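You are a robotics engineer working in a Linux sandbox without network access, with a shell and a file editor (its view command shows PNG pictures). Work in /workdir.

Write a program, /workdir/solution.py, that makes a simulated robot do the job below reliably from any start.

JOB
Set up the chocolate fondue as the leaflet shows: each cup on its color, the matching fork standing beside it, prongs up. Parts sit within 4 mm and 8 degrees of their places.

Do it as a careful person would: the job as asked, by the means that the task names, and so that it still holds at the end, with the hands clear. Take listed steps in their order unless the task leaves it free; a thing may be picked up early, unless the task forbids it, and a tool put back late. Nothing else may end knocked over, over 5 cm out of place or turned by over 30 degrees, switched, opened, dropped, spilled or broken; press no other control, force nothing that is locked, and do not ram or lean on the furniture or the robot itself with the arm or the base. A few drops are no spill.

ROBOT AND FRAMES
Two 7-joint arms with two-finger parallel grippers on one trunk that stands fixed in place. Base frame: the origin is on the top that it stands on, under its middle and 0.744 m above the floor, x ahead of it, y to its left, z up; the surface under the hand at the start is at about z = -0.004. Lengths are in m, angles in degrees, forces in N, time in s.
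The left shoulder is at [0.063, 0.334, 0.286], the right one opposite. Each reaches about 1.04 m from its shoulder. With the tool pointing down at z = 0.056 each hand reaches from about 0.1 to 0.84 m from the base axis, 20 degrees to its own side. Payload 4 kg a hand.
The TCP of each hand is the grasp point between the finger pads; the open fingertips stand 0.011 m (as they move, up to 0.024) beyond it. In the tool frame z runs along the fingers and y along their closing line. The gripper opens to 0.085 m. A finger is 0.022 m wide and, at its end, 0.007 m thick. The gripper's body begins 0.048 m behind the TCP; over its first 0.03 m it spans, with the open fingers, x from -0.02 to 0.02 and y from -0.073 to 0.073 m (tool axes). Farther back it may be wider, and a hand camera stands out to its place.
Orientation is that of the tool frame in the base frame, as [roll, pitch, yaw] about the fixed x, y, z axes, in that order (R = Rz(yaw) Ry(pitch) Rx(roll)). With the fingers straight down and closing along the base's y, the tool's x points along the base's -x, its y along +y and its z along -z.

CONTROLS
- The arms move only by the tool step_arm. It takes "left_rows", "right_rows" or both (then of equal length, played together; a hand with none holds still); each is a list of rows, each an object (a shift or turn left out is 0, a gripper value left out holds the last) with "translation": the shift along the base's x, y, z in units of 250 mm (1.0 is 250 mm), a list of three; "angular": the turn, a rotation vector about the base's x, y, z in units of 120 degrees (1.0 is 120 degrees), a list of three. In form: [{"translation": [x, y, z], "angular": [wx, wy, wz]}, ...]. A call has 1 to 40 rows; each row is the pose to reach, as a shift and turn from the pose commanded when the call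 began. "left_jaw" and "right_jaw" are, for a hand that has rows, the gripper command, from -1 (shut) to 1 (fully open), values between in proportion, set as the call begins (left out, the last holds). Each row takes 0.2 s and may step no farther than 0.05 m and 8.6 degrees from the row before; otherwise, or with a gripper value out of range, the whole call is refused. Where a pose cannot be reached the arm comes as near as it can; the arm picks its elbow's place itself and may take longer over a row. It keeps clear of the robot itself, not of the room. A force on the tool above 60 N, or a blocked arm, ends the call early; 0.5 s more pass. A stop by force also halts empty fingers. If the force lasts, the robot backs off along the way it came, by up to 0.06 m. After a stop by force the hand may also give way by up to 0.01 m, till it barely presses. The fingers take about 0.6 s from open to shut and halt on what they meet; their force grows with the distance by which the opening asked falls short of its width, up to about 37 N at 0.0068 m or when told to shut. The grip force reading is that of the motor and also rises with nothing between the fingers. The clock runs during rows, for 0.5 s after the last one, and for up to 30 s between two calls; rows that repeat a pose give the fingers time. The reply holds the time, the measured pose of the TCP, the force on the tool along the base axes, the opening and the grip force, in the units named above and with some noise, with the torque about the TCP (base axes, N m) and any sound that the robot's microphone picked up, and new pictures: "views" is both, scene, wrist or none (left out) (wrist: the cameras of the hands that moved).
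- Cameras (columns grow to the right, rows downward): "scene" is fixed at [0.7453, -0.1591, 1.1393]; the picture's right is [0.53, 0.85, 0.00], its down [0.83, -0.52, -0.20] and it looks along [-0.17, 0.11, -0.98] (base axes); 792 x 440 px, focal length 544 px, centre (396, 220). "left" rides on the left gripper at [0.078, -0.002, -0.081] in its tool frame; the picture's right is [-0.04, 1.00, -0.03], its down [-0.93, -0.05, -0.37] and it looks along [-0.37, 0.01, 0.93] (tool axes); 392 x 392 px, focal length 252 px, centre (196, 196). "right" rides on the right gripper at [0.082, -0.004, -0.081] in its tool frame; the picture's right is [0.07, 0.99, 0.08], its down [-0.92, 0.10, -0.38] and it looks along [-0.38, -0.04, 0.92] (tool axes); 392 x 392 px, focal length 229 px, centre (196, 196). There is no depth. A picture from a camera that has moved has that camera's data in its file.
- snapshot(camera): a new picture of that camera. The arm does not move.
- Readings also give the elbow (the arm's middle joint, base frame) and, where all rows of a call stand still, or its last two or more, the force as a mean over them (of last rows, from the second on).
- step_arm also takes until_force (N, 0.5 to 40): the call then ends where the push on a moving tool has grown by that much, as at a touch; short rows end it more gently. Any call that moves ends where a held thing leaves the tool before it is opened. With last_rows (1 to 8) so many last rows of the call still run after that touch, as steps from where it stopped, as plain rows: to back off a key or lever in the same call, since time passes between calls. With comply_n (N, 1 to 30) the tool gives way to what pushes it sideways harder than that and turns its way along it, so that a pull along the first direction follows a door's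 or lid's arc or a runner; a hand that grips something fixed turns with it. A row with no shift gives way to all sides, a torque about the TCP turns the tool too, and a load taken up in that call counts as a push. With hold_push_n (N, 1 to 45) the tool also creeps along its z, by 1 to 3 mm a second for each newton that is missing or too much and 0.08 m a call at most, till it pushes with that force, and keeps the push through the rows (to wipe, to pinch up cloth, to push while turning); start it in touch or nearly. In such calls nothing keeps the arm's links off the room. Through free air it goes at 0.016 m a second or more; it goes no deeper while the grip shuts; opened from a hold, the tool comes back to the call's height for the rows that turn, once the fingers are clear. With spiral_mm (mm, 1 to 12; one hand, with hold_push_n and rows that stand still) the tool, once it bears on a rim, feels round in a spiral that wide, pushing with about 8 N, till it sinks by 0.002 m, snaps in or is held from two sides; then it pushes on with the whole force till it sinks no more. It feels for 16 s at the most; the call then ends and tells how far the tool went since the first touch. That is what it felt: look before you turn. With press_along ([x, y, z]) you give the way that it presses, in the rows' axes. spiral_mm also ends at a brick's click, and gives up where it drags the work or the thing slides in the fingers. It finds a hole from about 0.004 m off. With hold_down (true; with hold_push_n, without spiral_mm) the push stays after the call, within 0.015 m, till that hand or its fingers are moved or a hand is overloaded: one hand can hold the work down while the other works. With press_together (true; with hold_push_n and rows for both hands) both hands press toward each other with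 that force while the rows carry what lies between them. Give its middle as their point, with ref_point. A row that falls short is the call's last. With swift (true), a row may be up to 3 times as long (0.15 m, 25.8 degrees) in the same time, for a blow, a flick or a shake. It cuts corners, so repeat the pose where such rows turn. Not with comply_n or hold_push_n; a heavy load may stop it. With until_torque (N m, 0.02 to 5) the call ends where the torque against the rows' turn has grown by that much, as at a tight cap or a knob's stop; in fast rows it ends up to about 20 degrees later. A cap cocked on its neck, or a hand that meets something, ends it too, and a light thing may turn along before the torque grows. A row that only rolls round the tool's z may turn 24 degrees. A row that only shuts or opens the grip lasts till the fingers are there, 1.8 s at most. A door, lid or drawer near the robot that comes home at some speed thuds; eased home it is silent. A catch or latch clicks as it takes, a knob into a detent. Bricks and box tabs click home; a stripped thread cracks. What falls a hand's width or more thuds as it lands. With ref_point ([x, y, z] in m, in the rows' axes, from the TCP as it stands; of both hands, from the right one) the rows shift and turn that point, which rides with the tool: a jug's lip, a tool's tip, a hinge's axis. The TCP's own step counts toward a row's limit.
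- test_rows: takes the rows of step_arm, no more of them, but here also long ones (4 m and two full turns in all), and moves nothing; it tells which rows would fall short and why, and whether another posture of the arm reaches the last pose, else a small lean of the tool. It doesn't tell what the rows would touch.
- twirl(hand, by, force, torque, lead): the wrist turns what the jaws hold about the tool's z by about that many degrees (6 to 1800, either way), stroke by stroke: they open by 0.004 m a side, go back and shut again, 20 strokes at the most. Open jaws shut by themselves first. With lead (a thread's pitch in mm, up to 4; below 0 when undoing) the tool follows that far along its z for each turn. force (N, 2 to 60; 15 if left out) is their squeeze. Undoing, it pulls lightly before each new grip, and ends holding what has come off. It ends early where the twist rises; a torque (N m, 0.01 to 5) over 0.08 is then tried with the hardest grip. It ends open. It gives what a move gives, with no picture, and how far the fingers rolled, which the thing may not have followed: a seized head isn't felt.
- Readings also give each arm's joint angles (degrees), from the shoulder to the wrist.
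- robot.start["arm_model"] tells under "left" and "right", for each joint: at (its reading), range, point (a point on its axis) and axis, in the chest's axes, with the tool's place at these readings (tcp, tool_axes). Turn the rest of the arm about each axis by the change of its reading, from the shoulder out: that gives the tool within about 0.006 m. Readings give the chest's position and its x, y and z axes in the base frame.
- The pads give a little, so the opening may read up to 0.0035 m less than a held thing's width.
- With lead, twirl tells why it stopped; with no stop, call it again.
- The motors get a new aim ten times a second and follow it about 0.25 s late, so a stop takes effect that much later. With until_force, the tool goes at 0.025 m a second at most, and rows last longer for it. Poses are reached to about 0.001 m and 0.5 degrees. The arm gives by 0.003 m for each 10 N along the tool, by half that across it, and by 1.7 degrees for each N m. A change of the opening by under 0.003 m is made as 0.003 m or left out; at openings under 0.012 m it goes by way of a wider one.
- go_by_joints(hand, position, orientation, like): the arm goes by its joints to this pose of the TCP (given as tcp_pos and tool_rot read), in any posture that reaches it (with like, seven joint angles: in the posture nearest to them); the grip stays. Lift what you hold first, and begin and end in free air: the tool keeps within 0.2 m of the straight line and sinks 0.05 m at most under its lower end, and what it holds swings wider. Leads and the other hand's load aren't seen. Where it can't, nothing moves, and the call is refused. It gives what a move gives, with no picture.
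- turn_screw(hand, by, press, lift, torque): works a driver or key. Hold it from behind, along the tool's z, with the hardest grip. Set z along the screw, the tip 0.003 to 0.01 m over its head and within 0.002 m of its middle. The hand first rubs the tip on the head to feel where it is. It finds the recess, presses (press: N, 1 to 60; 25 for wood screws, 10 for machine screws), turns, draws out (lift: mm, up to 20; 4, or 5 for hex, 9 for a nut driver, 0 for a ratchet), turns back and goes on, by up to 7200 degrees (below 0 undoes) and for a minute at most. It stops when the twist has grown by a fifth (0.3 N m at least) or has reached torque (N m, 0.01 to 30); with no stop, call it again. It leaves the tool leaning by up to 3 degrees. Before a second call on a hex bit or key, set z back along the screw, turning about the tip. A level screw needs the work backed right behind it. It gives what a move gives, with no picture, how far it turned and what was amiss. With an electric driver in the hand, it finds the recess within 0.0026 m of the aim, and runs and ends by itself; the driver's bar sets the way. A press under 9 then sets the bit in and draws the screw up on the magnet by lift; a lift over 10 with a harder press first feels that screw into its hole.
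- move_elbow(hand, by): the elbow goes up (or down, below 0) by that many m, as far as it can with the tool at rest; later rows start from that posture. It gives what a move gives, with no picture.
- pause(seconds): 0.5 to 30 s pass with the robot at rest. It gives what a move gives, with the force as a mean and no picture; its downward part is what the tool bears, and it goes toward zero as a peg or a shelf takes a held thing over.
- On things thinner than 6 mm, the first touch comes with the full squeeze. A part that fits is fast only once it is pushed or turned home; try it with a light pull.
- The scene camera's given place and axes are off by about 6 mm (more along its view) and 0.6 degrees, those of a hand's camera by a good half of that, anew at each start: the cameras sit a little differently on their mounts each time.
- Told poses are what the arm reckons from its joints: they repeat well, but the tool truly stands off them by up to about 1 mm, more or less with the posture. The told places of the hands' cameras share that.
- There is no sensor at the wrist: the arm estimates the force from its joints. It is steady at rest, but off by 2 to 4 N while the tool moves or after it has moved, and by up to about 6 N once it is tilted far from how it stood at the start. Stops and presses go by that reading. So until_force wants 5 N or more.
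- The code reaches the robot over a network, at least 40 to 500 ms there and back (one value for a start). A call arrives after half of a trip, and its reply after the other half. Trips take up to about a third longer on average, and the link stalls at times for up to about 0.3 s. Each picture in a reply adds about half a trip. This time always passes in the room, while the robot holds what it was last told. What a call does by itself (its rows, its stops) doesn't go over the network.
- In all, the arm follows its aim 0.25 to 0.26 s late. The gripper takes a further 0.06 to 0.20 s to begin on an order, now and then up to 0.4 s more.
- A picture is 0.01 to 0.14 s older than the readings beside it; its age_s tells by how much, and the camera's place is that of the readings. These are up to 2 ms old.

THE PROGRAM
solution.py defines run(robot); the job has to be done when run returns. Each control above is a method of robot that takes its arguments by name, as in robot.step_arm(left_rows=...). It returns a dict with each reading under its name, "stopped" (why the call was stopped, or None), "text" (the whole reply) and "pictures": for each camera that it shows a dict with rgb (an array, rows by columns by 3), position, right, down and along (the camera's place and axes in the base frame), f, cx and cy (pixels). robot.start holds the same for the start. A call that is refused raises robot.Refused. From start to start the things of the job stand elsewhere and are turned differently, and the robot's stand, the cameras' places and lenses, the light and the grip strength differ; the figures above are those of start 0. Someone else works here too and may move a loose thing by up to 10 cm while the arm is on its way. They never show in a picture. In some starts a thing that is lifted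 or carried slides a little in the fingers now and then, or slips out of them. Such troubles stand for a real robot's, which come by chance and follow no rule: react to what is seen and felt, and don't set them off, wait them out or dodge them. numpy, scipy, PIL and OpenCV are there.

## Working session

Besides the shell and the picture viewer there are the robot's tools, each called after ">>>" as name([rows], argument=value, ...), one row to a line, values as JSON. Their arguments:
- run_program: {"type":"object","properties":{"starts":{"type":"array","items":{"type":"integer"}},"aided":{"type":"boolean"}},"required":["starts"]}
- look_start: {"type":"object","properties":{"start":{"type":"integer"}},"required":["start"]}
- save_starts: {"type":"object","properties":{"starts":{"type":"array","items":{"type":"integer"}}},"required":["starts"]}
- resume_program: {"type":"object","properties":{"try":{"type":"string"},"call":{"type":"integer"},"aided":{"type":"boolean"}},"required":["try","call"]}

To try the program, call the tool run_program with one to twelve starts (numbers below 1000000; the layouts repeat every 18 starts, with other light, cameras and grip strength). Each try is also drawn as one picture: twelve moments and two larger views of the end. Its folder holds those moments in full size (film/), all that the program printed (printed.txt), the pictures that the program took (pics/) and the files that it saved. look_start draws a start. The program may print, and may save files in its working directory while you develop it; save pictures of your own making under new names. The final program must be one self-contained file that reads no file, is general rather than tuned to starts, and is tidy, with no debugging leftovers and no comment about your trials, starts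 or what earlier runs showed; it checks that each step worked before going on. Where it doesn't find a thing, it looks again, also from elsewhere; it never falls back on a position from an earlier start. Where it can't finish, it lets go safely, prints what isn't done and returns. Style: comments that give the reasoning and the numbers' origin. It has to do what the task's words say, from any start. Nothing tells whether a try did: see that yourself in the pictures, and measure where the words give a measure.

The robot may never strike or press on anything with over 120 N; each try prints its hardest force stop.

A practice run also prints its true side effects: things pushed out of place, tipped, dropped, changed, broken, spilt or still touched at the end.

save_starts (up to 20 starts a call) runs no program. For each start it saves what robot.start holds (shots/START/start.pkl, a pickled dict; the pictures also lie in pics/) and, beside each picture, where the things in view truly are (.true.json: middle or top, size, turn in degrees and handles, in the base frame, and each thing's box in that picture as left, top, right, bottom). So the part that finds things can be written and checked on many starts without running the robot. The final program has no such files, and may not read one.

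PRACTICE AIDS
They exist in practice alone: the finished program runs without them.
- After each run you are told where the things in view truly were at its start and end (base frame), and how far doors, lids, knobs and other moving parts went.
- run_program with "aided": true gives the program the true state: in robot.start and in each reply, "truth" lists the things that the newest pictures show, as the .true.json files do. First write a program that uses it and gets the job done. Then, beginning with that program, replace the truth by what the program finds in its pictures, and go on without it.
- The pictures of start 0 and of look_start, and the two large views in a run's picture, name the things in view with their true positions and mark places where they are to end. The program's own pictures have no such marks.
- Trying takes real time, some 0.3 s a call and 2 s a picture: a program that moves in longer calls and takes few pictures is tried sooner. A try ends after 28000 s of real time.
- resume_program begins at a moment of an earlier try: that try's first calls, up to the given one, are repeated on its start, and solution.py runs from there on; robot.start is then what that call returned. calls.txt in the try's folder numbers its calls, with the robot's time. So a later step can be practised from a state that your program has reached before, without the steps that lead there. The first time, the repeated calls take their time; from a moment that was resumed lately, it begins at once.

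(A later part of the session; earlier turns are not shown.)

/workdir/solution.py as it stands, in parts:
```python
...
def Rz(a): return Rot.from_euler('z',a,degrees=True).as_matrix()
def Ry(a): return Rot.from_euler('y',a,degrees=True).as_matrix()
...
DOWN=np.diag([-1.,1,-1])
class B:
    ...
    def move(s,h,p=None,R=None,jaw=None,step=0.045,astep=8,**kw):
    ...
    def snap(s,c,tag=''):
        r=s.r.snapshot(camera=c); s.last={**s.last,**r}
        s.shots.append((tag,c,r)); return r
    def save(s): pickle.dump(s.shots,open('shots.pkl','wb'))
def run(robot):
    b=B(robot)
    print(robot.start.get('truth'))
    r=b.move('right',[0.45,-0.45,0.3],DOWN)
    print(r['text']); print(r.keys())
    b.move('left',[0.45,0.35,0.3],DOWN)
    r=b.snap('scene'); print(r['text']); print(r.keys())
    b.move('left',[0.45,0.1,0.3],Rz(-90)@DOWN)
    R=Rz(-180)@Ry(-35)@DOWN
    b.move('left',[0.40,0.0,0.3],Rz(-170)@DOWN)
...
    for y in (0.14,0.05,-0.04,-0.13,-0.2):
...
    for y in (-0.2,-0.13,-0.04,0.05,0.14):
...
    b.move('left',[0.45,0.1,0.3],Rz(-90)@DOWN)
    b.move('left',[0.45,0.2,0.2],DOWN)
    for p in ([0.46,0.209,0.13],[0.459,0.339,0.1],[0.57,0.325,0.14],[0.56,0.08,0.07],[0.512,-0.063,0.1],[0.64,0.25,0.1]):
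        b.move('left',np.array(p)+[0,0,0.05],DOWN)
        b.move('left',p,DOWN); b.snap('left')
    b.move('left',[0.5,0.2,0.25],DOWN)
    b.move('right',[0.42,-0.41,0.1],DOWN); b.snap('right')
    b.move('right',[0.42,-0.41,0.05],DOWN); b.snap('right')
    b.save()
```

```bash
cd /workdir; ls runs/002_start0 runs/002_start0/pics; head -c 9000 runs/002_start0/printed.txt | tail -c 5800; head -20 runs/002_start0/calls.txt | cut -c1-300; cat > dev/mont.py <<'E'
import sys, numpy as np, cv2
def mont(files,out,cols=3,scale=1.0):
    ims=[cv2.imread(f) if isinstance(f,str) else f for f in files]
    ims=[cv2.resize(i,None,fx=scale,fy=scale,interpolation=cv2.INTER_CUBIC) for i in ims]
    h=max(i.shape[0] for i in ims); w=max(i.shape[1] for i in ims)
    rows=(len(ims)+cols-1)//cols
    g=np.zeros((rows*h,cols*w,3),np.uint8)
    for k,i in enumerate(ims):
        if isinstance(files[k],str): cv2.putText(i,files[k].split('/')[-1],(2,12),0,0.4,(0,255,255),1)
        g[k//cols*h:k//cols*h+i.shape[0],k%cols*w:k%cols*w+i.shape[1]]=i
    cv2.imwrite(out,g)
if __name__=='__main__':
    mont(sys.argv[4:],sys.argv[1],int(sys.argv[2]),float(sys.argv[3]))
E
```

```text
runs/002_start0:
calls.txt
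film
film.png
pics
printed.txt
shots.pkl
solution.py

runs/002_start0/pics:
000_left.json
000_left.png
000_right.json
000_right.png
000_scene.json
000_scene.png
003_scene.json
003_scene.png
007_left.json
007_left.png
010_left.json
010_left.png
012_left.json
012_left.png
014_left.json
014_left.png
016_left.json
016_left.png
019_left.json
019_left.png
021_left.json
021_left.png
023_left.json
023_left.png
025_left.json
025_left.png
027_left.json
027_left.png
030_left.json
030_left.png
036_left.json
036_left.png
040_left.json
040_left.png
043_left.json
043_left.png
047_left.json
047_left.png
050_left.json
050_left.png
054_left.json
054_left.png
058_right.json
058_right.png
060_right.json
060_right.png
s: [0.4501, -0.4508, 0.3001]
right_tool_rot: [179.9, 0.1, 180.0]
right_contact_force: [-0.4, 1.4, 0.5]
right_moment: [-0.2, -0.03, -0.04]
right_opening: 0.0853
right_grip_force: 0.1
right_joint angles: [-64.4, 34.1, -78.8, 89.5, 33.5, 84.1, 164.0]
right_elbow: [0.1501, -0.5431, 0.638]
right joints allow a turn about the tool's z of: [360.0, -40.0]
chest position: [-0.0001, 0.0, 0.2861]
chest axes: [[1.0, -0.0001, 0.0], [0.0001, 1.0, 0.0], [0.0, 0.0, 1.0]]
dict_keys(['stopped', 'text', 'clock', 'left_tcp_pos', 'left_tool_rot', 'left_contact_force', 'left_moment', 'left_opening', 'left_grip_force', 'left_joint angles', 'left_elbow', 'right_tcp_pos', 'right_tool_rot', 'right_contact_force', 'right_moment', 'right_opening', 'right_grip_force', 'right_joint angles', 'right_elbow', "right joints allow a turn about the tool's z of", 'chest position', 'chest axes', 'truth', 'pictures'])
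left move [0.45 0.35 0.3 ] err [0.  0.8 0.2] [-0.2  0.1  0. ] None [1.1, -1.6, -0.7] 0.0853 0.1 [-26.8, 14.6, -30.1, 93.1, 7.4, 74.5, 175.5] 4.3
taken
dict_keys(['stopped', 'text', 'taken', 'truth', 'pictures'])
left move [0.45 0.1  0.3 ] err [-0.8 18.4 -0.8] [-0.28 -0.42  7.  ] None [1.1, 0.2, -0.5] 0.0853 0.0 [-7.6, 66.8, -117.6, 83.8, 67.4, 117.5, 175.3] 7.6
left move [0.4 0.  0.3] err [ 47.4 118.2  -0.5] [-0.59 -0.25 87.1 ] None [1.0, -0.1, -0.3] 0.0853 0.0 [-7.6, 66.6, -117.5, 84.1, 67.2, 117.3, 175.0] 8.5
left move [ 0.36 -0.04  0.27] err [ 86.8 157.4  28.3] [ 28.81 -26.39  93.48] None [1.1, -0.4, 0.0] 0.0853 0.1 [-7.5, 66.7, -117.5, 84.3, 67.3, 117.3, 175.3] 9.3
left move [0.2258 0.14   0.225 ] err [216.4 -22.6  72.1] [ 28.22 -25.68  92.3 ] None [1.0, -1.0, 1.2] 0.0853 0.1 [-8.0, 67.1, -118.2, 85.2, 66.6, 116.8, 175.7] 10.4
left move [0.2188 0.05   0.225 ] err [218.8  66.1  70.3] [ 27.81 -25.31  91.32] None [0.9, -0.6, 2.4] 0.0853 0.0 [-7.7, 67.9, -119.3, 86.1, 66.7, 117.1, 175.4] 11.5
left move [ 0.2119 -0.04    0.225 ] err [221.8 153.8  68.8] [ 27.49 -24.87  90.3 ] None [0.9, -1.2, 2.1] 0.0853 0.1 [-7.4, 68.7, -120.3, 86.6, 66.8, 117.5, 175.3] 12.6
left move [ 0.205 -0.13   0.225] err [220.8 237.1  66.8] [ 26.62 -24.23  88.24] None [0.5, 0.4, -0.2] 0.0853 0.1 [-6.6, 69.5, -121.3, 87.6, 66.6, 117.4, 175.3] 13.6
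left move [ 0.1996 -0.2     0.225 ] err [218.  298.6  63.7] [ 25.66 -23.7   86.  ] None [1.8, 1.1, 0.9] 0.0853 0.0 [-5.4, 70.6, -122.4, 88.5, 66.6, 117.5, 175.5] 14.7
left move [ 0.2646 -0.2     0.125 ] err [146.9 290.2 158.5] [ 24.89 -23.03  84.  ] None [0.9, 0.2, 0.3] 0.0853 0.0 [-4.1, 72.1, -123.5, 89.2, 67.2, 117.6, 175.6] 15.8
left move [ 0.27  -0.13   0.125] err [138.  216.6 156.3] [ 24.43 -22.64  83.13] None [0.7, 0.2, 1.0] 0.0853 0.1 [-3.9, 72.4, -123.6, 89.7, 67.0, 117.1, 175.7] 16.9
left move [ 0.2769 -0.04    0.125 ] err [128.7 124.7 153.9] [ 24.16 -22.26  82.62] None [0.7, -0.7, 0.7] 0.0853 0.1 [-3.5, 73.2, -124.4, 90.2, 67.3, 117.4, 175.3] 18.0
left move [0.2839 0.05   0.125 ] err [119.4  35.  152. ] [ 24.06 -22.32  82.23] None [1.4, 0.1, 0.9] 0.0853 0.0 [-3.5, 73.4, -124.4, 90.8, 67.2, 117.2, 175.3] 19.0
left move [0.2908 0.14   0.125 ] err [110.3 -54.6 149.8] [ 23.66 -21.87  81.21] None [1.2, 0.8, 0.9] 0.0853 0.1 [-3.8, 73.9, -124.7, 91.3, 67.0, 117.0, 175.9] 20.1
left move [0.45 0.1  0.3 ] err [-42.8 -13.1 -21.5] [-4.83  2.08 -4.38] None [0.0, 0.7, -1.1] 0.0853 0.0 [-3.8, 73.0, -124.2, 90.6, 67.6, 117.2, 175.5] 21.2
left move [0.45 0.2  0.2 ] err [-0.7  0.6  0.3] [-0.2  0.2  0.1] None [1.3, 1.7, -0.9] 0.0853 0.1 [-27.2, 60.4, -97.4, 100.9, 59.4, 90.8, 104.0] 24.4
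left move [0.46  0.209 0.18 ] err [-0.3 -0.6 -0.9] [ 0.3 -0.1 -0.1] None [-0.7, -0.7, 0.8] 0.0853 0.0 [-27.5, 62.3, -95.3, 101.6, 62.0, 89.4, 104.9] 25.2
left move [0.46  0.209 0.13 ] err [ 0.4  0.  -0.1] [-0.1  0.  -0.1] None [1.3, -0.7, -0.1] 0.0853 0.2 [-27.3, 66.7, -91.8, 105.4, 67.0, 85.5, 102.5] 26.5
left move [0.459 0.339 0.15 ] err [ 0.5 -0.2  0.8] [-0.1  0.  -0.1] None [1.7, -0.7, -1.0] 0.0853 0.0 [-46.6, 67.3, -97.6, 107.3, 66.1, 90.0, 117.9] 28.7
left move [0.459 0.339 0.1  ] err [-0.4  1.   0.2] [-0.1 -0.1 -0.1] None [1.1, 0.5, -0.2] 0.0853 0.0 [-46.3, 71.7, -93.0, 111.1, 71.8, 86.1, 115.5] 30.5
left move [0.57  0.325 0.19 ] err [-0.2 -0.3  0.1] [0.1 0.2 0.4] None [-0.3, 0.3, 0.1] 0.0853 0.1 [-35.0, 66.9, -93.9, 81.7, 67.5, 97.0, 130.7] 32.2
left move [0.57  0.325 0.14 ] err [ 0.8  0.3 -0.7] [ 0.2 -0.1 -0.1] None [-0.9, 0.8, 0.6] 0.0853 0.0 [-35.6, 71.0, -91.3, 86.0, 71.3, 92.7, 129.0] 33.2
left move [0.56 0.08 0.12] err [-0.8 -0.4  0.3] [-0.1 -0.   0. ] None [1.0, 0.3, 0.0] 0.0853 0.0 [-5.1, 72.1, -85.9, 76.1, 71.6, 90.4, 109.6] 35.5
left move [0.56 0.08 0.07] err [0.5 0.1 0.6] [-0.2 -0.   0. ] None [1.1, -0.1, -0.1] 0.0853 0.1 [-5.5, 76.1, -83.4, 78.6, 75.0, 86.3, 108.2] 36.5
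left move [ 0.512 -0.063  0.15 ] err [-0.5 -0.7 -0.1] [ 0.2  0.1 -0. ] None [0.4, -0.6, 0.7] 0.0853 0.0 [14.6, 70.5, -84.2, 62.8, 70.0, 94.0, 102.9] 38.2
left move [ 0.512 -0.063  0.1  ] err [ 0.7  0.5 -0.3] [-0. -0.  0.] None [0.9, -1.2, 1.2] 0.0853 0.0 [13.5, 74.4, -82.6, 66.6, 72.7, 89.5, 101.1] 39.3
left move [0.64 0.25 0.15] err [-0.2 -0.7  0.3] [-0.2 -0.1 -0.1] None [-0.3, -0.5, 0.7] 0.0853 0.0 [-20.5, 71.6, -87.9, 67.0, 72.2, 95.1, 133.1] 42.5
left move [0.64 0.25 0.1 ] err [ 0.  -0.2 -0.3] [-0.1 -0.1 -0. ] None [-0.8, -1.3, 0.3] 0.0853 0.1 [-21.3, 75.6, -86.0, 70.5, 75.0, 91.0, 131.3] 43.6
left move [0.5  0.2  0.25] err [-0.3  0.6 -0.4] [ 0.1  0.1 -0.1] None [1.0, -0.9, -0.3] 0.0853 0.2 [-24.0, 58.9, -97.4, 86.4, 59.0, 98.4, 113.4] 46.2
right move [ 0.42 -0.41  0.1 ] err [-0.5 -0.2 -0.4] [-0.  0. -0.] None [-1.0, 0.0, 1.0] 0.0853 0.1 [-54.1, 43.4, -63.1, 116.8, 50.4, 52.8, 142.9] 48.0
right move [ 0.42 -0.41  0.05] err [0.4 0.6 0.1] [ 0.1  0.1 -0. ] None [-0.2, -1.2, 2.5] 0.0853 0.1 [-50.2, 48.6, -57.2, 119.1, 58.7, 47.4, 136.4] 49.5
1 1.8 s step_arm
2 4.3 s step_arm
3 4.5 s snapshot
4 7.6 s step_arm
5 8.5 s step_arm
6 9.3 s step_arm
7 9.5 s snapshot
8 10.4 s step_arm
9 10.5 s snapshot
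10 11.5 s step_arm
11 11.6 s snapshot
12 12.6 s step_arm
13 12.7 s snapshot
14 13.6 s step_arm
15 13.8 s snapshot
16 14.7 s step_arm
17 14.9 s snapshot
18 15.8 s step_arm
19 15.9 s snapshot
20 16.9 s step_arm
```

```bash
cd /workdir; P=runs/002_start0/pics; python3 dev/mont.py /tmp/m.png 2 2 $P/030_left.png $P/036_left.png $P/040_left.png $P/043_left.png; python3 dev/mont.py /tmp/m2.png 2 2 $P/047_left.png $P/050_left.png $P/054_left.png $P/058_right.png
python3 - <<'E'
import re
s=open('/workdir/solution.py').read()
s=s[:s.index('def run')]+'''def run(robot):
    b=B(robot)
    b.move('right',[0.45,-0.45,0.3],DOWN)
    b.move('left',[0.45,0.1,0.32],Rz(90)@DOWN)
    R=Rz(180)@Ry(-35)@DOWN
    b.move('left',[0.40,0.0,0.32],Rz(170)@DOWN)
    b.move('left',[0.36,-0.04,0.27],R); b.snap('left')
    for y in (0.12,0.04,-0.04,-0.12,-0.19):
        b.move('left',[0.215+0.077*y,y,0.225],R); b.snap('left')
    for y in (-0.19,-0.12,-0.04,0.04,0.12):
        b.move('left',[0.28+0.077*y,y,0.125],R); b.snap('left')
    b.save()
'''
open('/workdir/solution.py','w').write(s)
E
```

```text
(no output)
```

View /tmp/m.png

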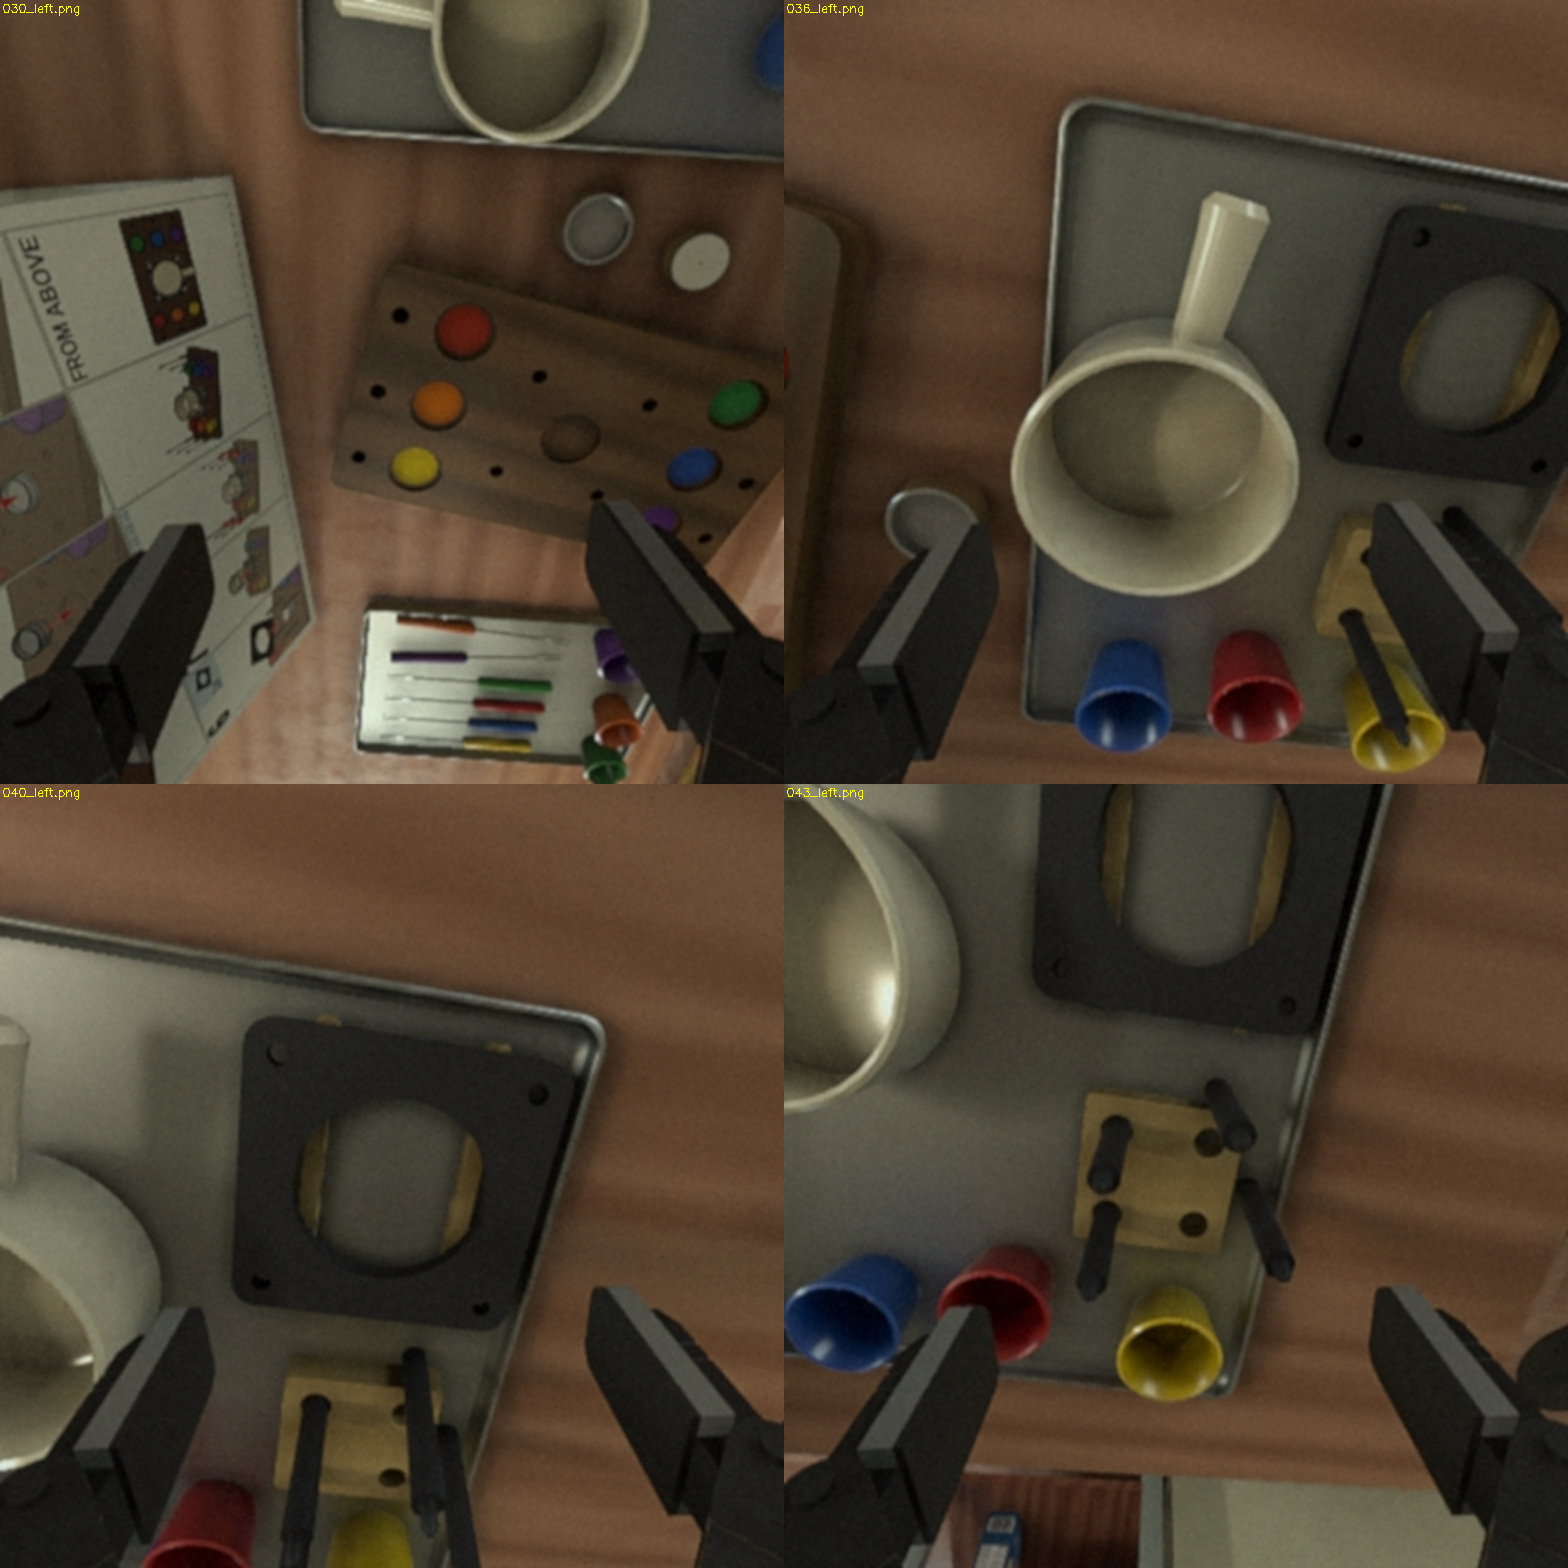

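View /tmp/m2.png

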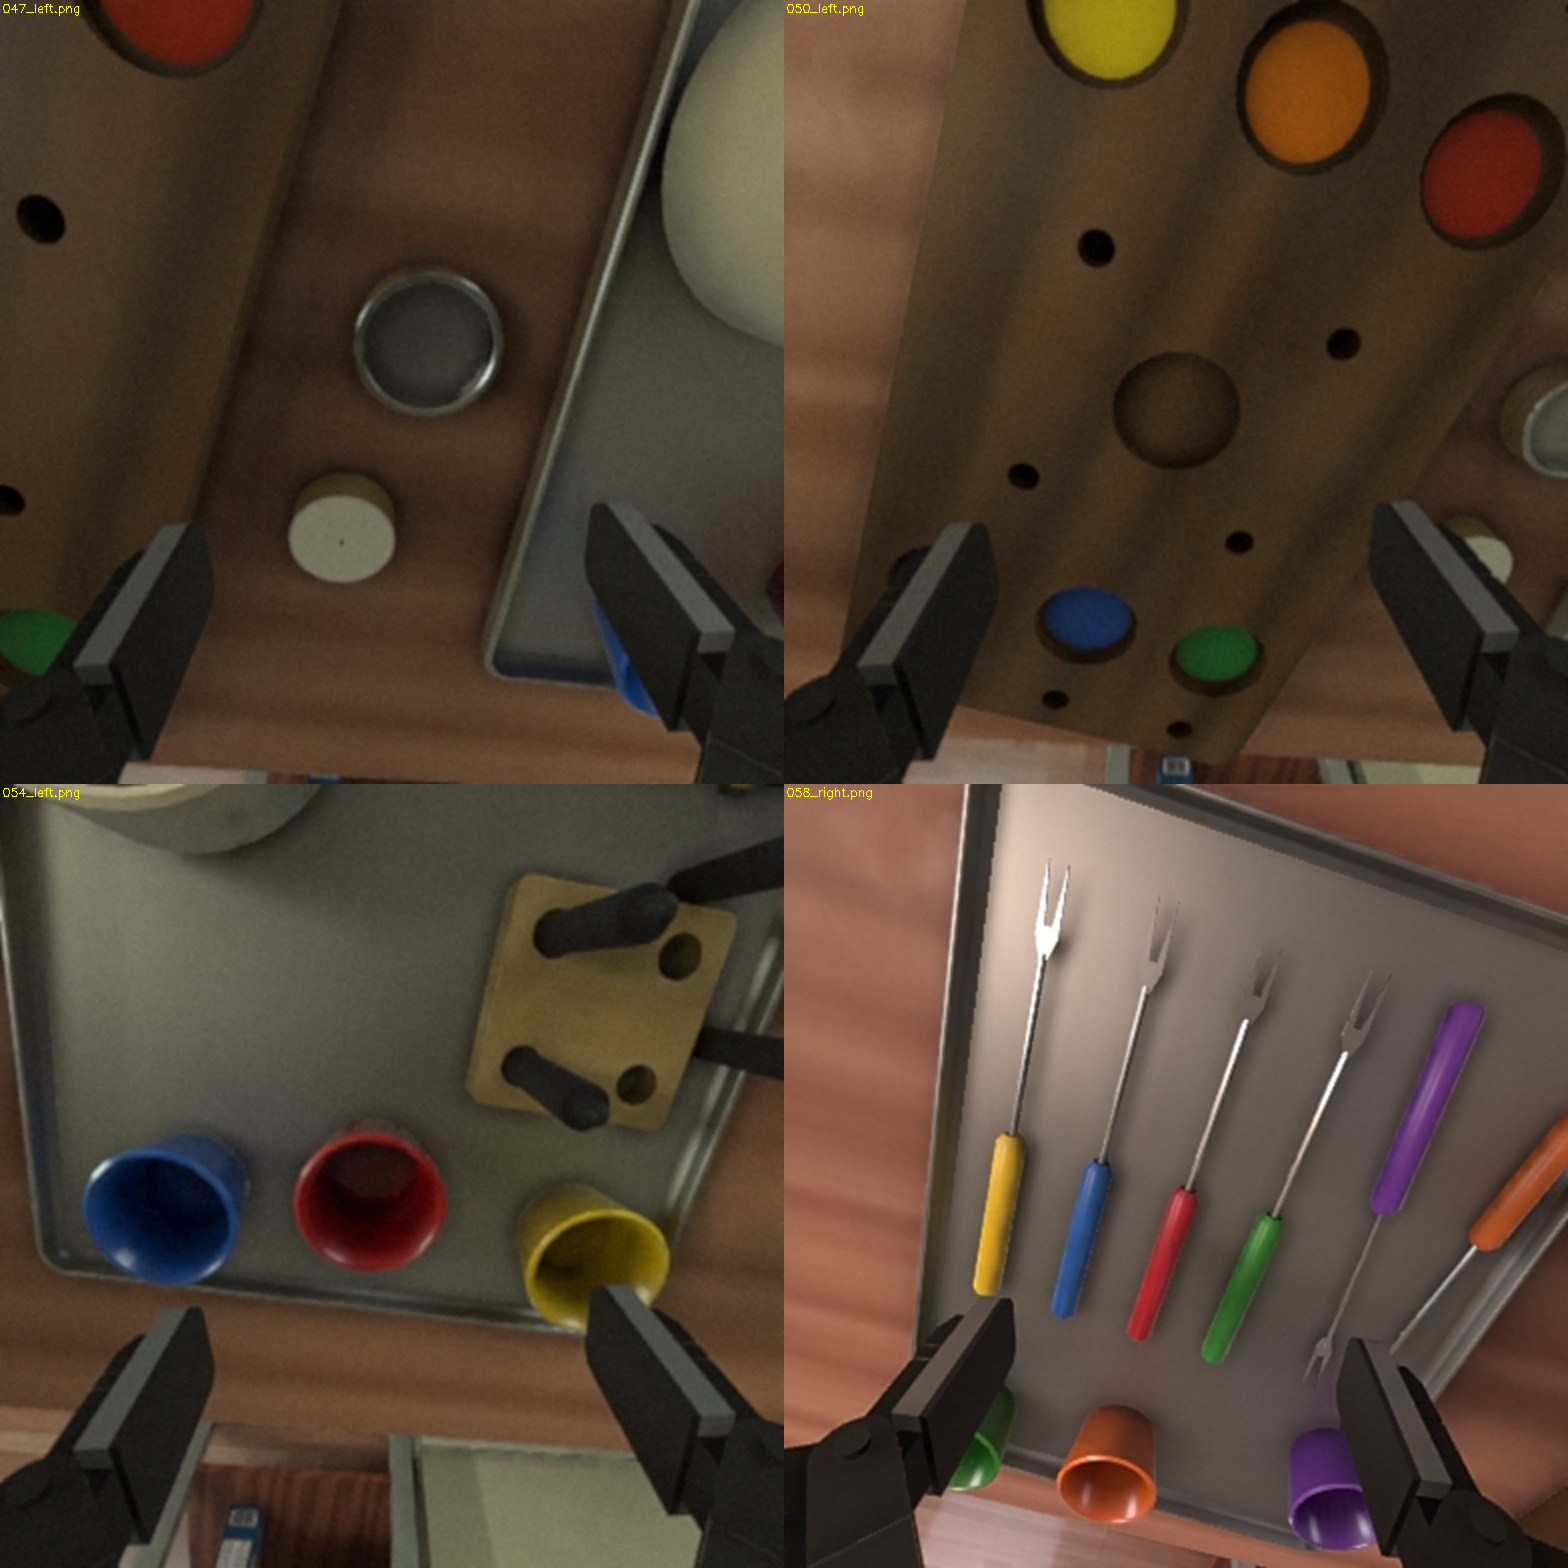

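>>> run_program(starts=[0], aided=true)

```text
start 0: the program ran to its end; ended at 26 s after 25 calls; force stops 0; side effects: none; picture: runs/003_start0/film.png
truly, at the start (base frame, m): fondue board middle [0.512, -0.063, 0.007], turned -24.0 degrees; candle holder middle [0.53, 0.091, 0.004], turned 85.0 degrees; tea light middle [0.597, 0.061, 0.004], turned 54.0 degrees; stand post middle [0.596, 0.295, 0.04], turned 171.0 degrees; stand post middle [0.557, 0.303, 0.04], turned 159.0 degrees; stand post middle [0.593, 0.361, 0.04], turned -64.0 degrees; stand post middle [0.545, 0.347, 0.04], turned -121.0 degrees; pot rest middle [0.459, 0.339, 0.011], turned -102.0 degrees; fondue pot middle [0.46, 0.209, 0.029], turned -109.0 degrees; red dipping cup middle [0.636, 0.243, 0.017], turned 45.0 degrees; red fondue fork middle [0.404, -0.41, 0.006], turned -103.0 degrees; orange dipping cup middle [0.566, -0.438, 0.017], turned -83.0 degrees; orange fondue fork middle [0.433, -0.292, 0.006], turned 71.0 degrees; yellow dipping cup middle [0.665, 0.319, 0.017], turned 39.0 degrees; yellow fondue fork middle [0.387, -0.484, 0.006], turned -103.0 degrees; green dipping cup middle [0.555, -0.515, 0.017], turned 15.0 degrees
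truly, at the end (base frame, m): fondue board middle [0.512, -0.063, 0.007], turned -24.0 degrees; candle holder middle [0.53, 0.091, 0.004], turned 85.0 degrees; tea light middle [0.597, 0.061, 0.004], turned 54.0 degrees; stand post middle [0.596, 0.295, 0.04], turned 171.0 degrees; stand post middle [0.557, 0.303, 0.04], turned 159.0 degrees; stand post middle [0.593, 0.361, 0.04], turned -64.0 degrees; stand post middle [0.545, 0.347, 0.04], turned -121.0 degrees; pot rest middle [0.459, 0.339, 0.011], turned -102.0 degrees; fondue pot middle [0.46, 0.209, 0.029], turned -109.0 degrees; red dipping cup middle [0.636, 0.243, 0.017], turned 45.0 degrees; red fondue fork middle [0.404, -0.41, 0.006], turned -103.0 degrees; orange dipping cup middle [0.566, -0.438, 0.017], turned -83.0 degrees; orange fondue fork middle [0.433, -0.292, 0.006], turned 71.0 degrees; yellow dipping cup middle [0.665, 0.319, 0.017], turned 39.0 degrees; yellow fondue fork middle [0.387, -0.484, 0.006], turned -103.0 degrees; green dipping cup middle [0.555, -0.515, 0.017], turned 15.0 degrees
right move [ 0.45 -0.45  0.3 ] err [ 0.1 -0.8  0.1] [ 0.1 -0.1  0. ] None [-0.4, 1.4, 0.5] 0.0853 0.1 [-64.4, 34.1, -78.8, 89.5, 33.5, 84.1, 164.0] 1.8
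left move [0.45 0.1  0.32] err [0.6 0.2 0.2] [ 0.   0.4 -0.1] None [-0.5, 0.4, 0.0] 0.0853 0.1 [39.0, 20.1, 13.0, 79.6, -4.7, 81.1, 64.1] 4.8
left move [0.4  0.   0.32] err [-0.4 -0.3 -0.6] [ 0.3  -0.05 -0.  ] None [0.4, 0.6, -0.9] 0.0853 0.2 [60.7, 23.6, 26.0, 76.0, -10.0, 82.8, -25.4] 7.8
left move [ 0.36 -0.04  0.27] err [-0.1  0.5  1.2] [ 0.16 -0.1   0.09] None [0.8, 2.0, 0.9] 0.0853 0.0 [46.2, 45.0, 19.7, 57.2, -31.4, 110.2, -31.2] 9.6
left move [0.2242 0.12   0.225 ] err [ 0.3 -1.  -0.9] [ 0.08  0.   -0.06] None [2.1, 0.2, 1.1] 0.0853 0.1 [44.4, 22.3, 17.3, 107.5, -21.3, 84.4, -18.0] 12.2
left move [0.2181 0.04   0.225 ] err [-0.1  0.9  0.1] [ 0.08  0.   -0.06] None [1.8, 0.9, -0.7] 0.0853 0.1 [50.3, 26.6, 13.8, 99.6, -26.0, 85.2, -26.9] 14.3
left move [ 0.2119 -0.04    0.225 ] err [-0.2  0.3  0.2] [ 0.16  0.   -0.01] None [2.3, 0.9, 0.9] 0.0853 0.0 [56.5, 32.7, 13.1, 88.8, -30.3, 87.6, -34.7] 15.5
left move [ 0.2058 -0.12    0.225 ] err [ 0.  -0.2 -0.2] [-0.16  0.3  -0.18] None [1.6, -0.1, 0.9] 0.0853 0.1 [60.0, 39.9, 10.9, 75.2, -33.3, 90.7, -42.7] 16.8
left move [ 0.2004 -0.19    0.225 ] err [ 0.1 -0.1  0.5] [ 0.08 -0.1   0.04] None [1.4, 1.1, 0.3] 0.0853 0.0 [62.8, 47.2, 9.7, 60.1, -35.1, 94.9, -51.2] 18.1
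left move [ 0.2654 -0.19    0.125 ] err [-0.6 -0.2  0.4] [-0.08 -0.1   0.16] None [0.8, -0.5, 0.1] 0.0853 0.0 [57.9, 58.2, 10.8, 56.3, -35.4, 91.0, -43.1] 20.3
left move [ 0.2708 -0.12    0.125 ] err [ 0.3  0.1 -1.1] [-0.08 -0.    0.26] None [1.8, -0.1, 0.9] 0.0853 0.0 [55.1, 51.6, 12.1, 71.7, -33.8, 85.7, -34.3] 22.4
left move [ 0.2769 -0.04    0.125 ] err [ 0.3 -0.3  0.5] [-0.33 -0.1  -0.07] None [2.7, -0.8, 0.9] 0.0853 0.1 [50.2, 45.5, 12.5, 85.1, -30.7, 81.1, -25.6] 23.7
left move [0.2831 0.04   0.125 ] err [-0.7  0.8 -0.4] [0.08 0.1  0.04] None [2.7, -1.2, 1.8] 0.0853 0.1 [45.4, 41.3, 15.3, 95.5, -27.8, 78.3, -16.9] 24.9
left move [0.2892 0.12   0.125 ] err [ 0.6 -0.7  0.2] [0.08 0.2  0.04] None [2.5, -0.7, 0.2] 0.0853 0.0 [38.5, 38.2, 16.9, 102.8, -23.4, 75.9, -8.9] 26.2
```

```bash
cd /workdir; P=runs/003_start0/pics; F=($(ls $P/*left.png)); python3 dev/mont.py /tmp/m.png 3 1.6 ${F[@]:1:6}; python3 dev/mont.py /tmp/m2.png 3 1.6 ${F[@]:7:5}
```

```text
(no output)
```

View /tmp/m.png

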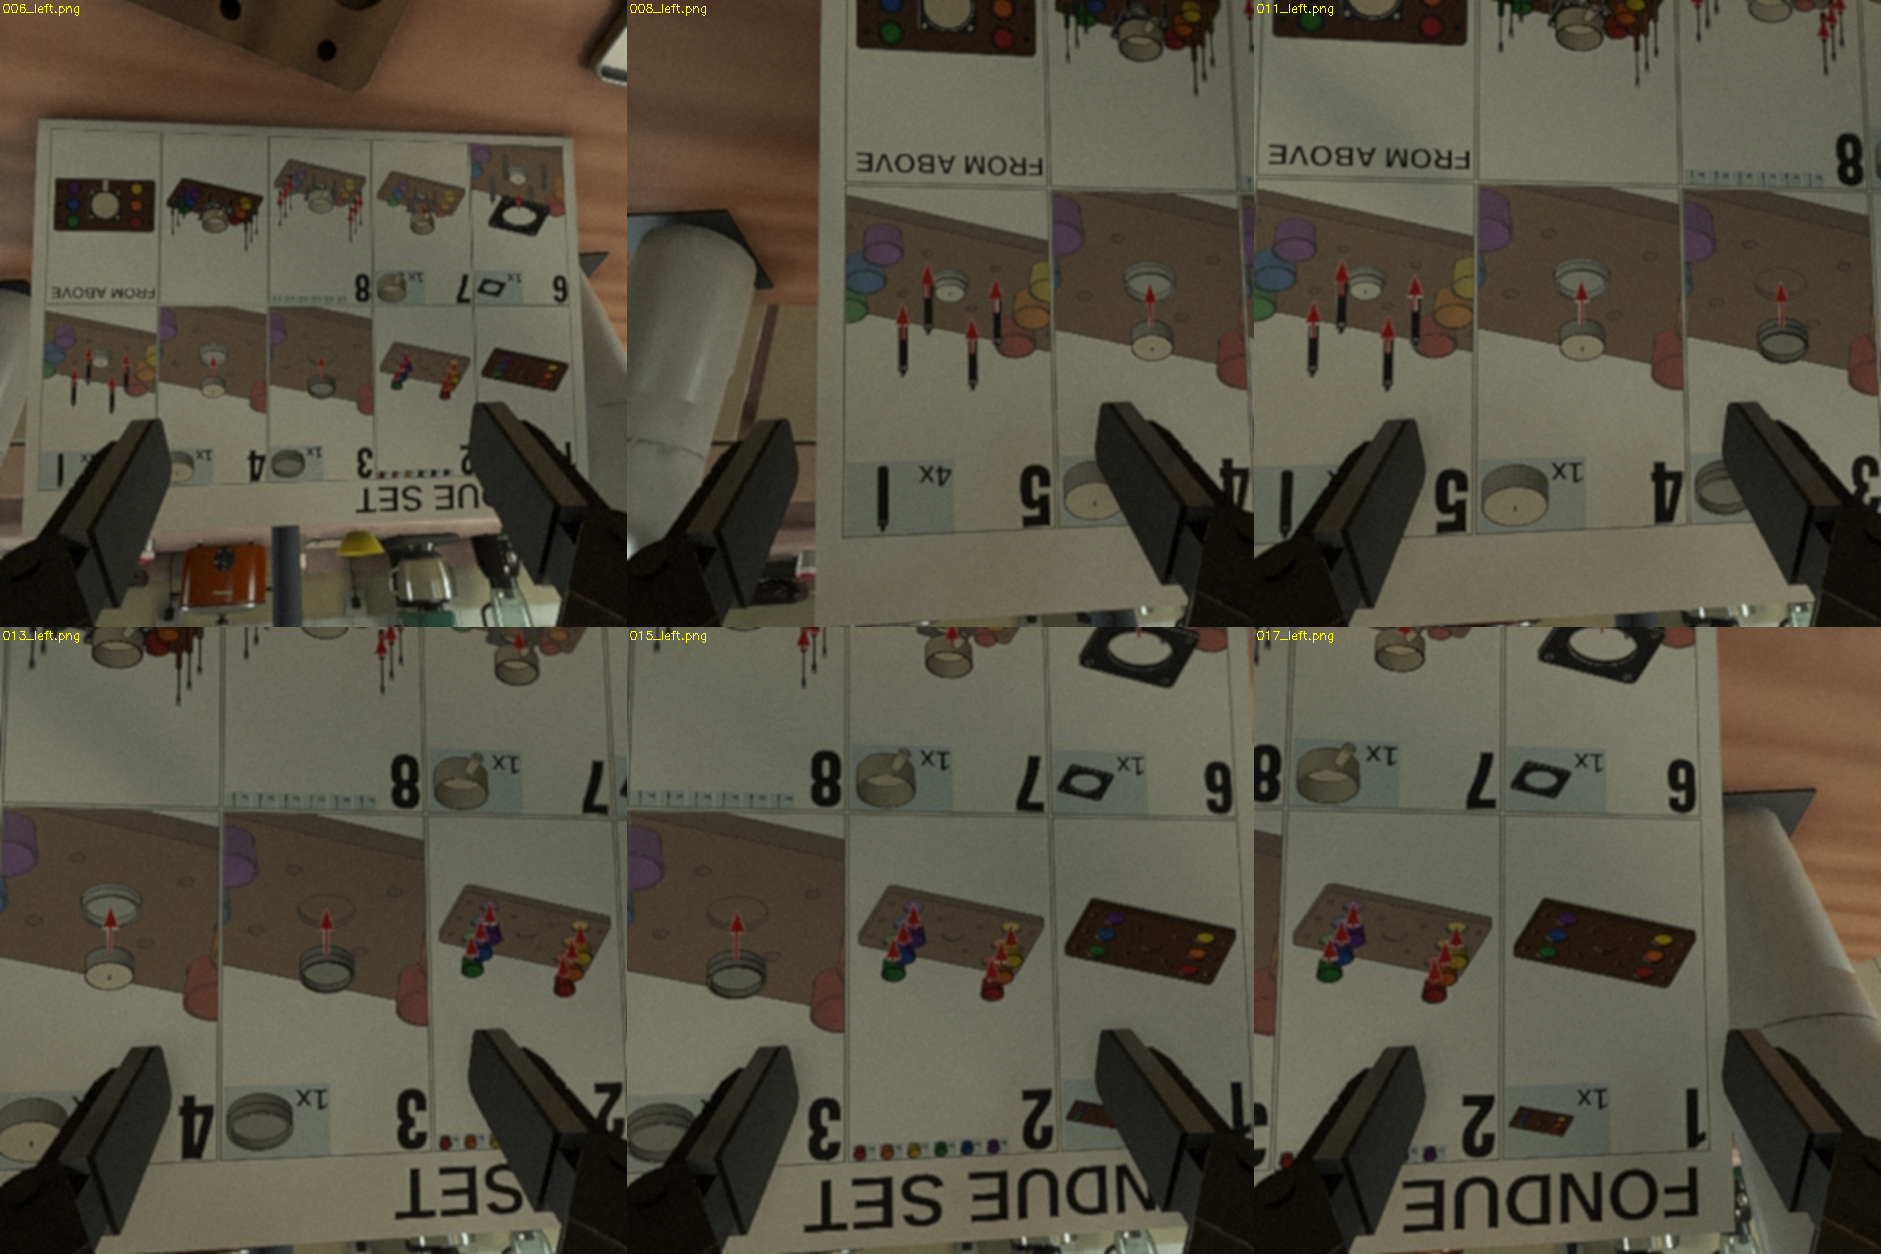

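View /tmp/m2.png

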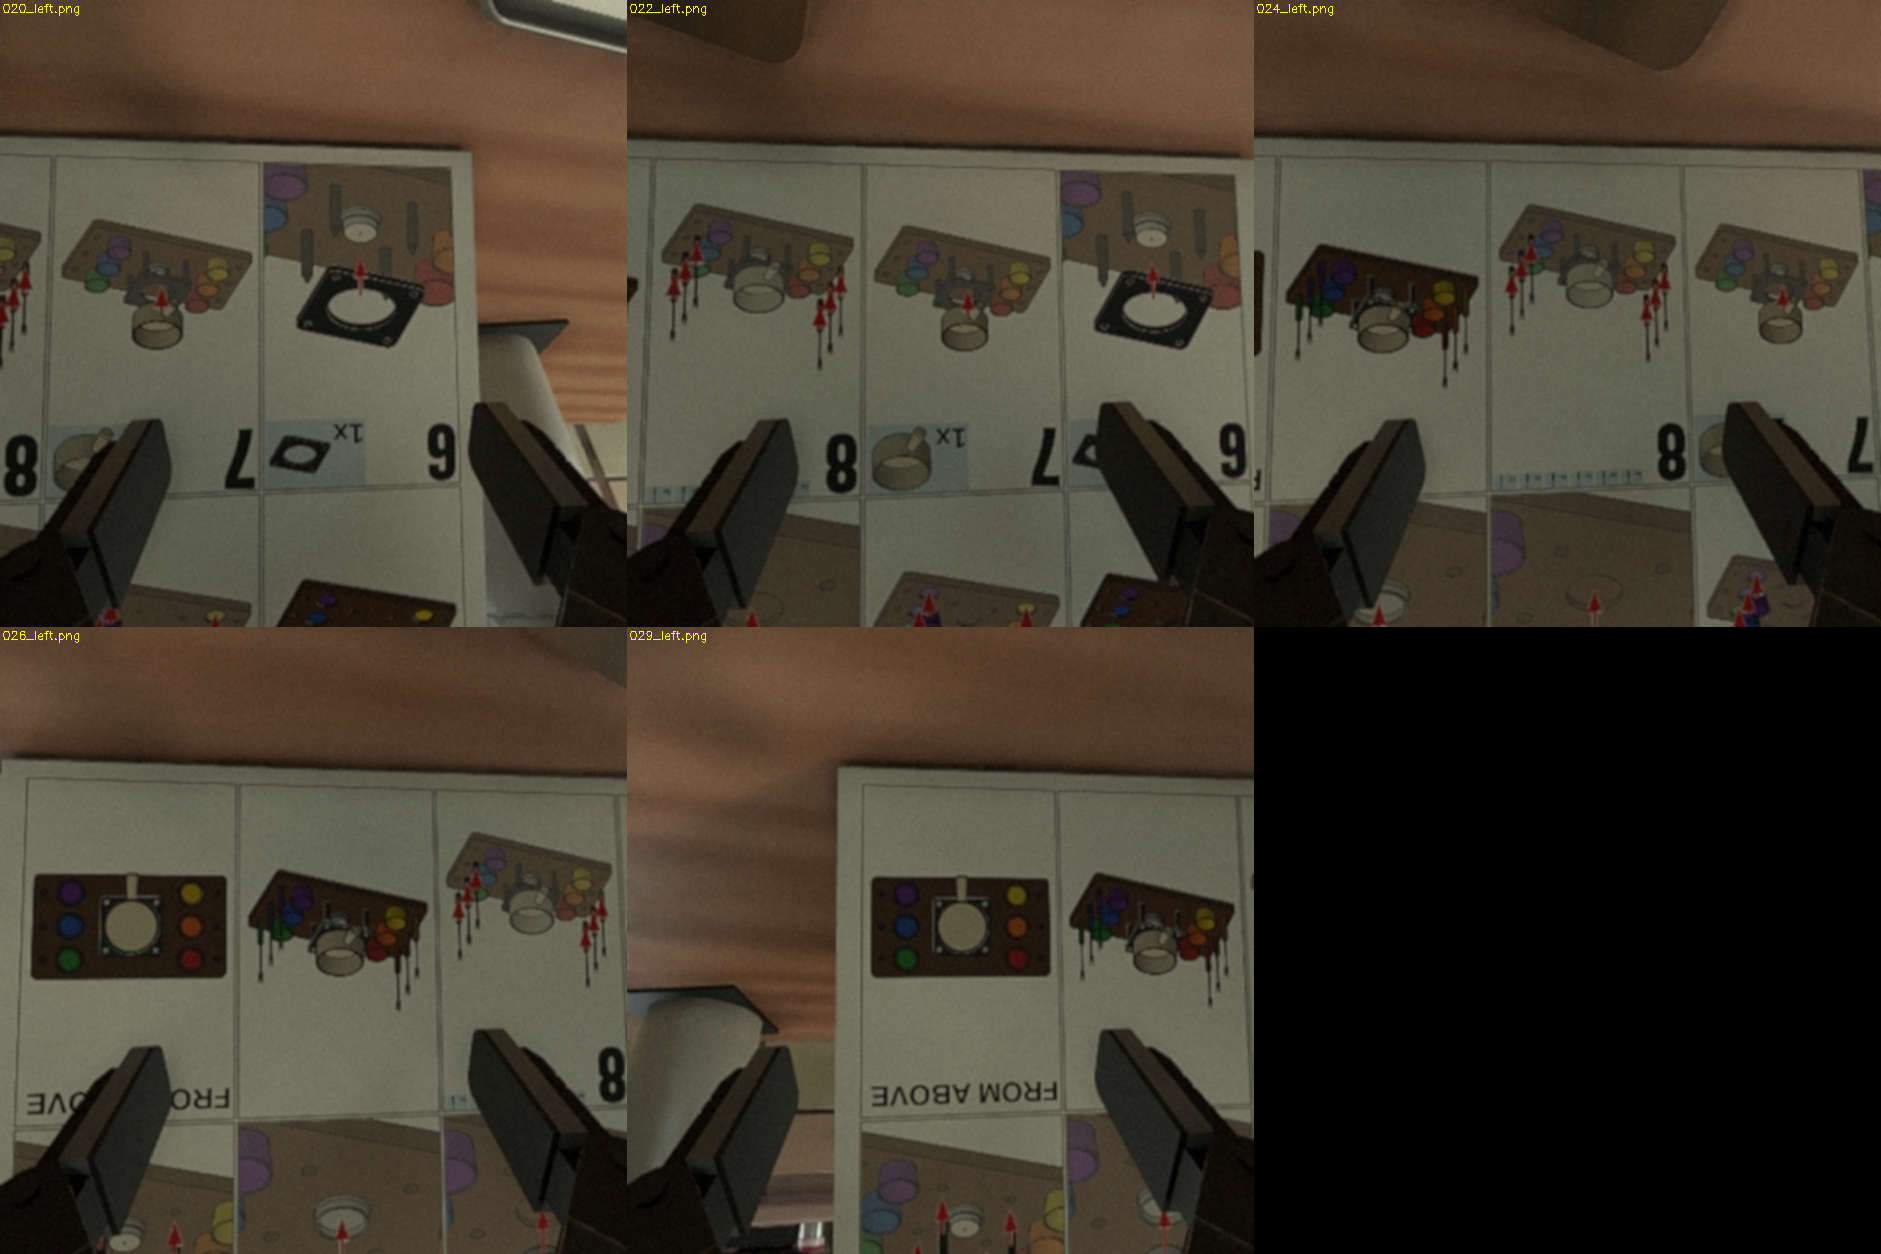

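>>> save_starts(starts=[18,19,20,21,22,23,24,25,26,27,28,29,30,31,32,33,34,35,36,54])

```text
shots/18: start.pkl, pics/000_scene.true.json, pics/000_right.true.json, pics/000_left.true.json
shots/19: start.pkl, pics/000_scene.true.json, pics/000_right.true.json, pics/000_left.true.json
shots/20: start.pkl, pics/000_scene.true.json, pics/000_right.true.json, pics/000_left.true.json
shots/21: start.pkl, pics/000_scene.true.json, pics/000_right.true.json, pics/000_left.true.json
shots/22: start.pkl, pics/000_scene.true.json, pics/000_right.true.json, pics/000_left.true.json
shots/23: start.pkl, pics/000_scene.true.json, pics/000_right.true.json, pics/000_left.true.json
shots/24: start.pkl, pics/000_scene.true.json, pics/000_right.true.json, pics/000_left.true.json
shots/25: start.pkl, pics/000_scene.true.json, pics/000_right.true.json, pics/000_left.true.json
shots/26: start.pkl, pics/000_scene.true.json, pics/000_right.true.json, pics/000_left.true.json
shots/27: start.pkl, pics/000_scene.true.json, pics/000_right.true.json, pics/000_left.true.json
shots/28: start.pkl, pics/000_scene.true.json, pics/000_right.true.json, pics/000_left.true.json
shots/29: start.pkl, pics/000_scene.true.json, pics/000_right.true.json, pics/000_left.true.json
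shots/30: start.pkl, pics/000_scene.true.json, pics/000_right.true.json, pics/000_left.true.json
shots/31: start.pkl, pics/000_scene.true.json, pics/000_right.true.json, pics/000_left.true.json
shots/32: start.pkl, pics/000_scene.true.json, pics/000_right.true.json, pics/000_left.true.json
shots/33: start.pkl, pics/000_scene.true.json, pics/000_right.true.json, pics/000_left.true.json
shots/34: start.pkl, pics/000_scene.true.json, pics/000_right.true.json, pics/000_left.true.json
shots/35: start.pkl, pics/000_scene.true.json, pics/000_right.true.json, pics/000_left.true.json
shots/36: start.pkl, pics/000_scene.true.json, pics/000_right.true.json, pics/000_left.true.json
shots/54: start.pkl, pics/000_scene.true.json, pics/000_right.true.json, pics/000_left.true.json
```

```bash
cd /workdir; cat > /tmp/a.py <<'E'
import pickle, numpy as np, json, cv2
from PIL import Image
for i in (0,18,36,54,1,19):
    print(i,[(t['name'][:8],t['centre'],t['yaw'],t['size'][0]) for t in json.load(open(f'shots/{i}/pics/000_scene.true.json'))['things'] if t['name'] in('fondue board','fondue pot','candle holder')])
ims=[pickle.load(open(f'shots/{i}/start.pkl','rb'))['pictures']['scene']['rgb'] for i in (18,36,54,19,20,21)]
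g=np.vstack([np.hstack(ims[2*r:2*r+2]) for r in range(3)])
Image.fromarray(g).save(f'/tmp/g0.png')
E
python3 /tmp/a.py
```

```text
0 [('fondue b', [0.512, -0.063, 0.007], -24.0, 0.342), ('candle h', [0.53, 0.091, 0.004], 85.0, 0.044), ('fondue p', [0.46, 0.209, 0.029], -109.0, 0.101)]
18 [('fondue b', [0.512, -0.063, 0.007], -24.0, 0.342), ('candle h', [0.53, 0.091, 0.004], 85.0, 0.044), ('fondue p', [0.46, 0.209, 0.029], -109.0, 0.101)]
36 [('fondue b', [0.512, -0.063, 0.007], -24.0, 0.342), ('candle h', [0.53, 0.091, 0.004], 85.0, 0.044), ('fondue p', [0.46, 0.209, 0.029], -109.0, 0.101)]
54 [('fondue b', [0.512, -0.063, 0.007], -24.0, 0.342), ('candle h', [0.53, 0.091, 0.004], 85.0, 0.044), ('fondue p', [0.46, 0.209, 0.029], -109.0, 0.101)]
1 [('fondue b', [0.437, 0.044, 0.004], 102.0, 0.339), ('candle h', [0.599, 0.212, 0.001], 126.0, 0.043), ('fondue p', [0.369, 0.294, 0.026], 133.0, 0.1)]
19 [('fondue b', [0.437, 0.044, 0.004], 102.0, 0.339), ('candle h', [0.599, 0.212, 0.001], 126.0, 0.043), ('fondue p', [0.369, 0.293, 0.026], 133.0, 0.1)]
```

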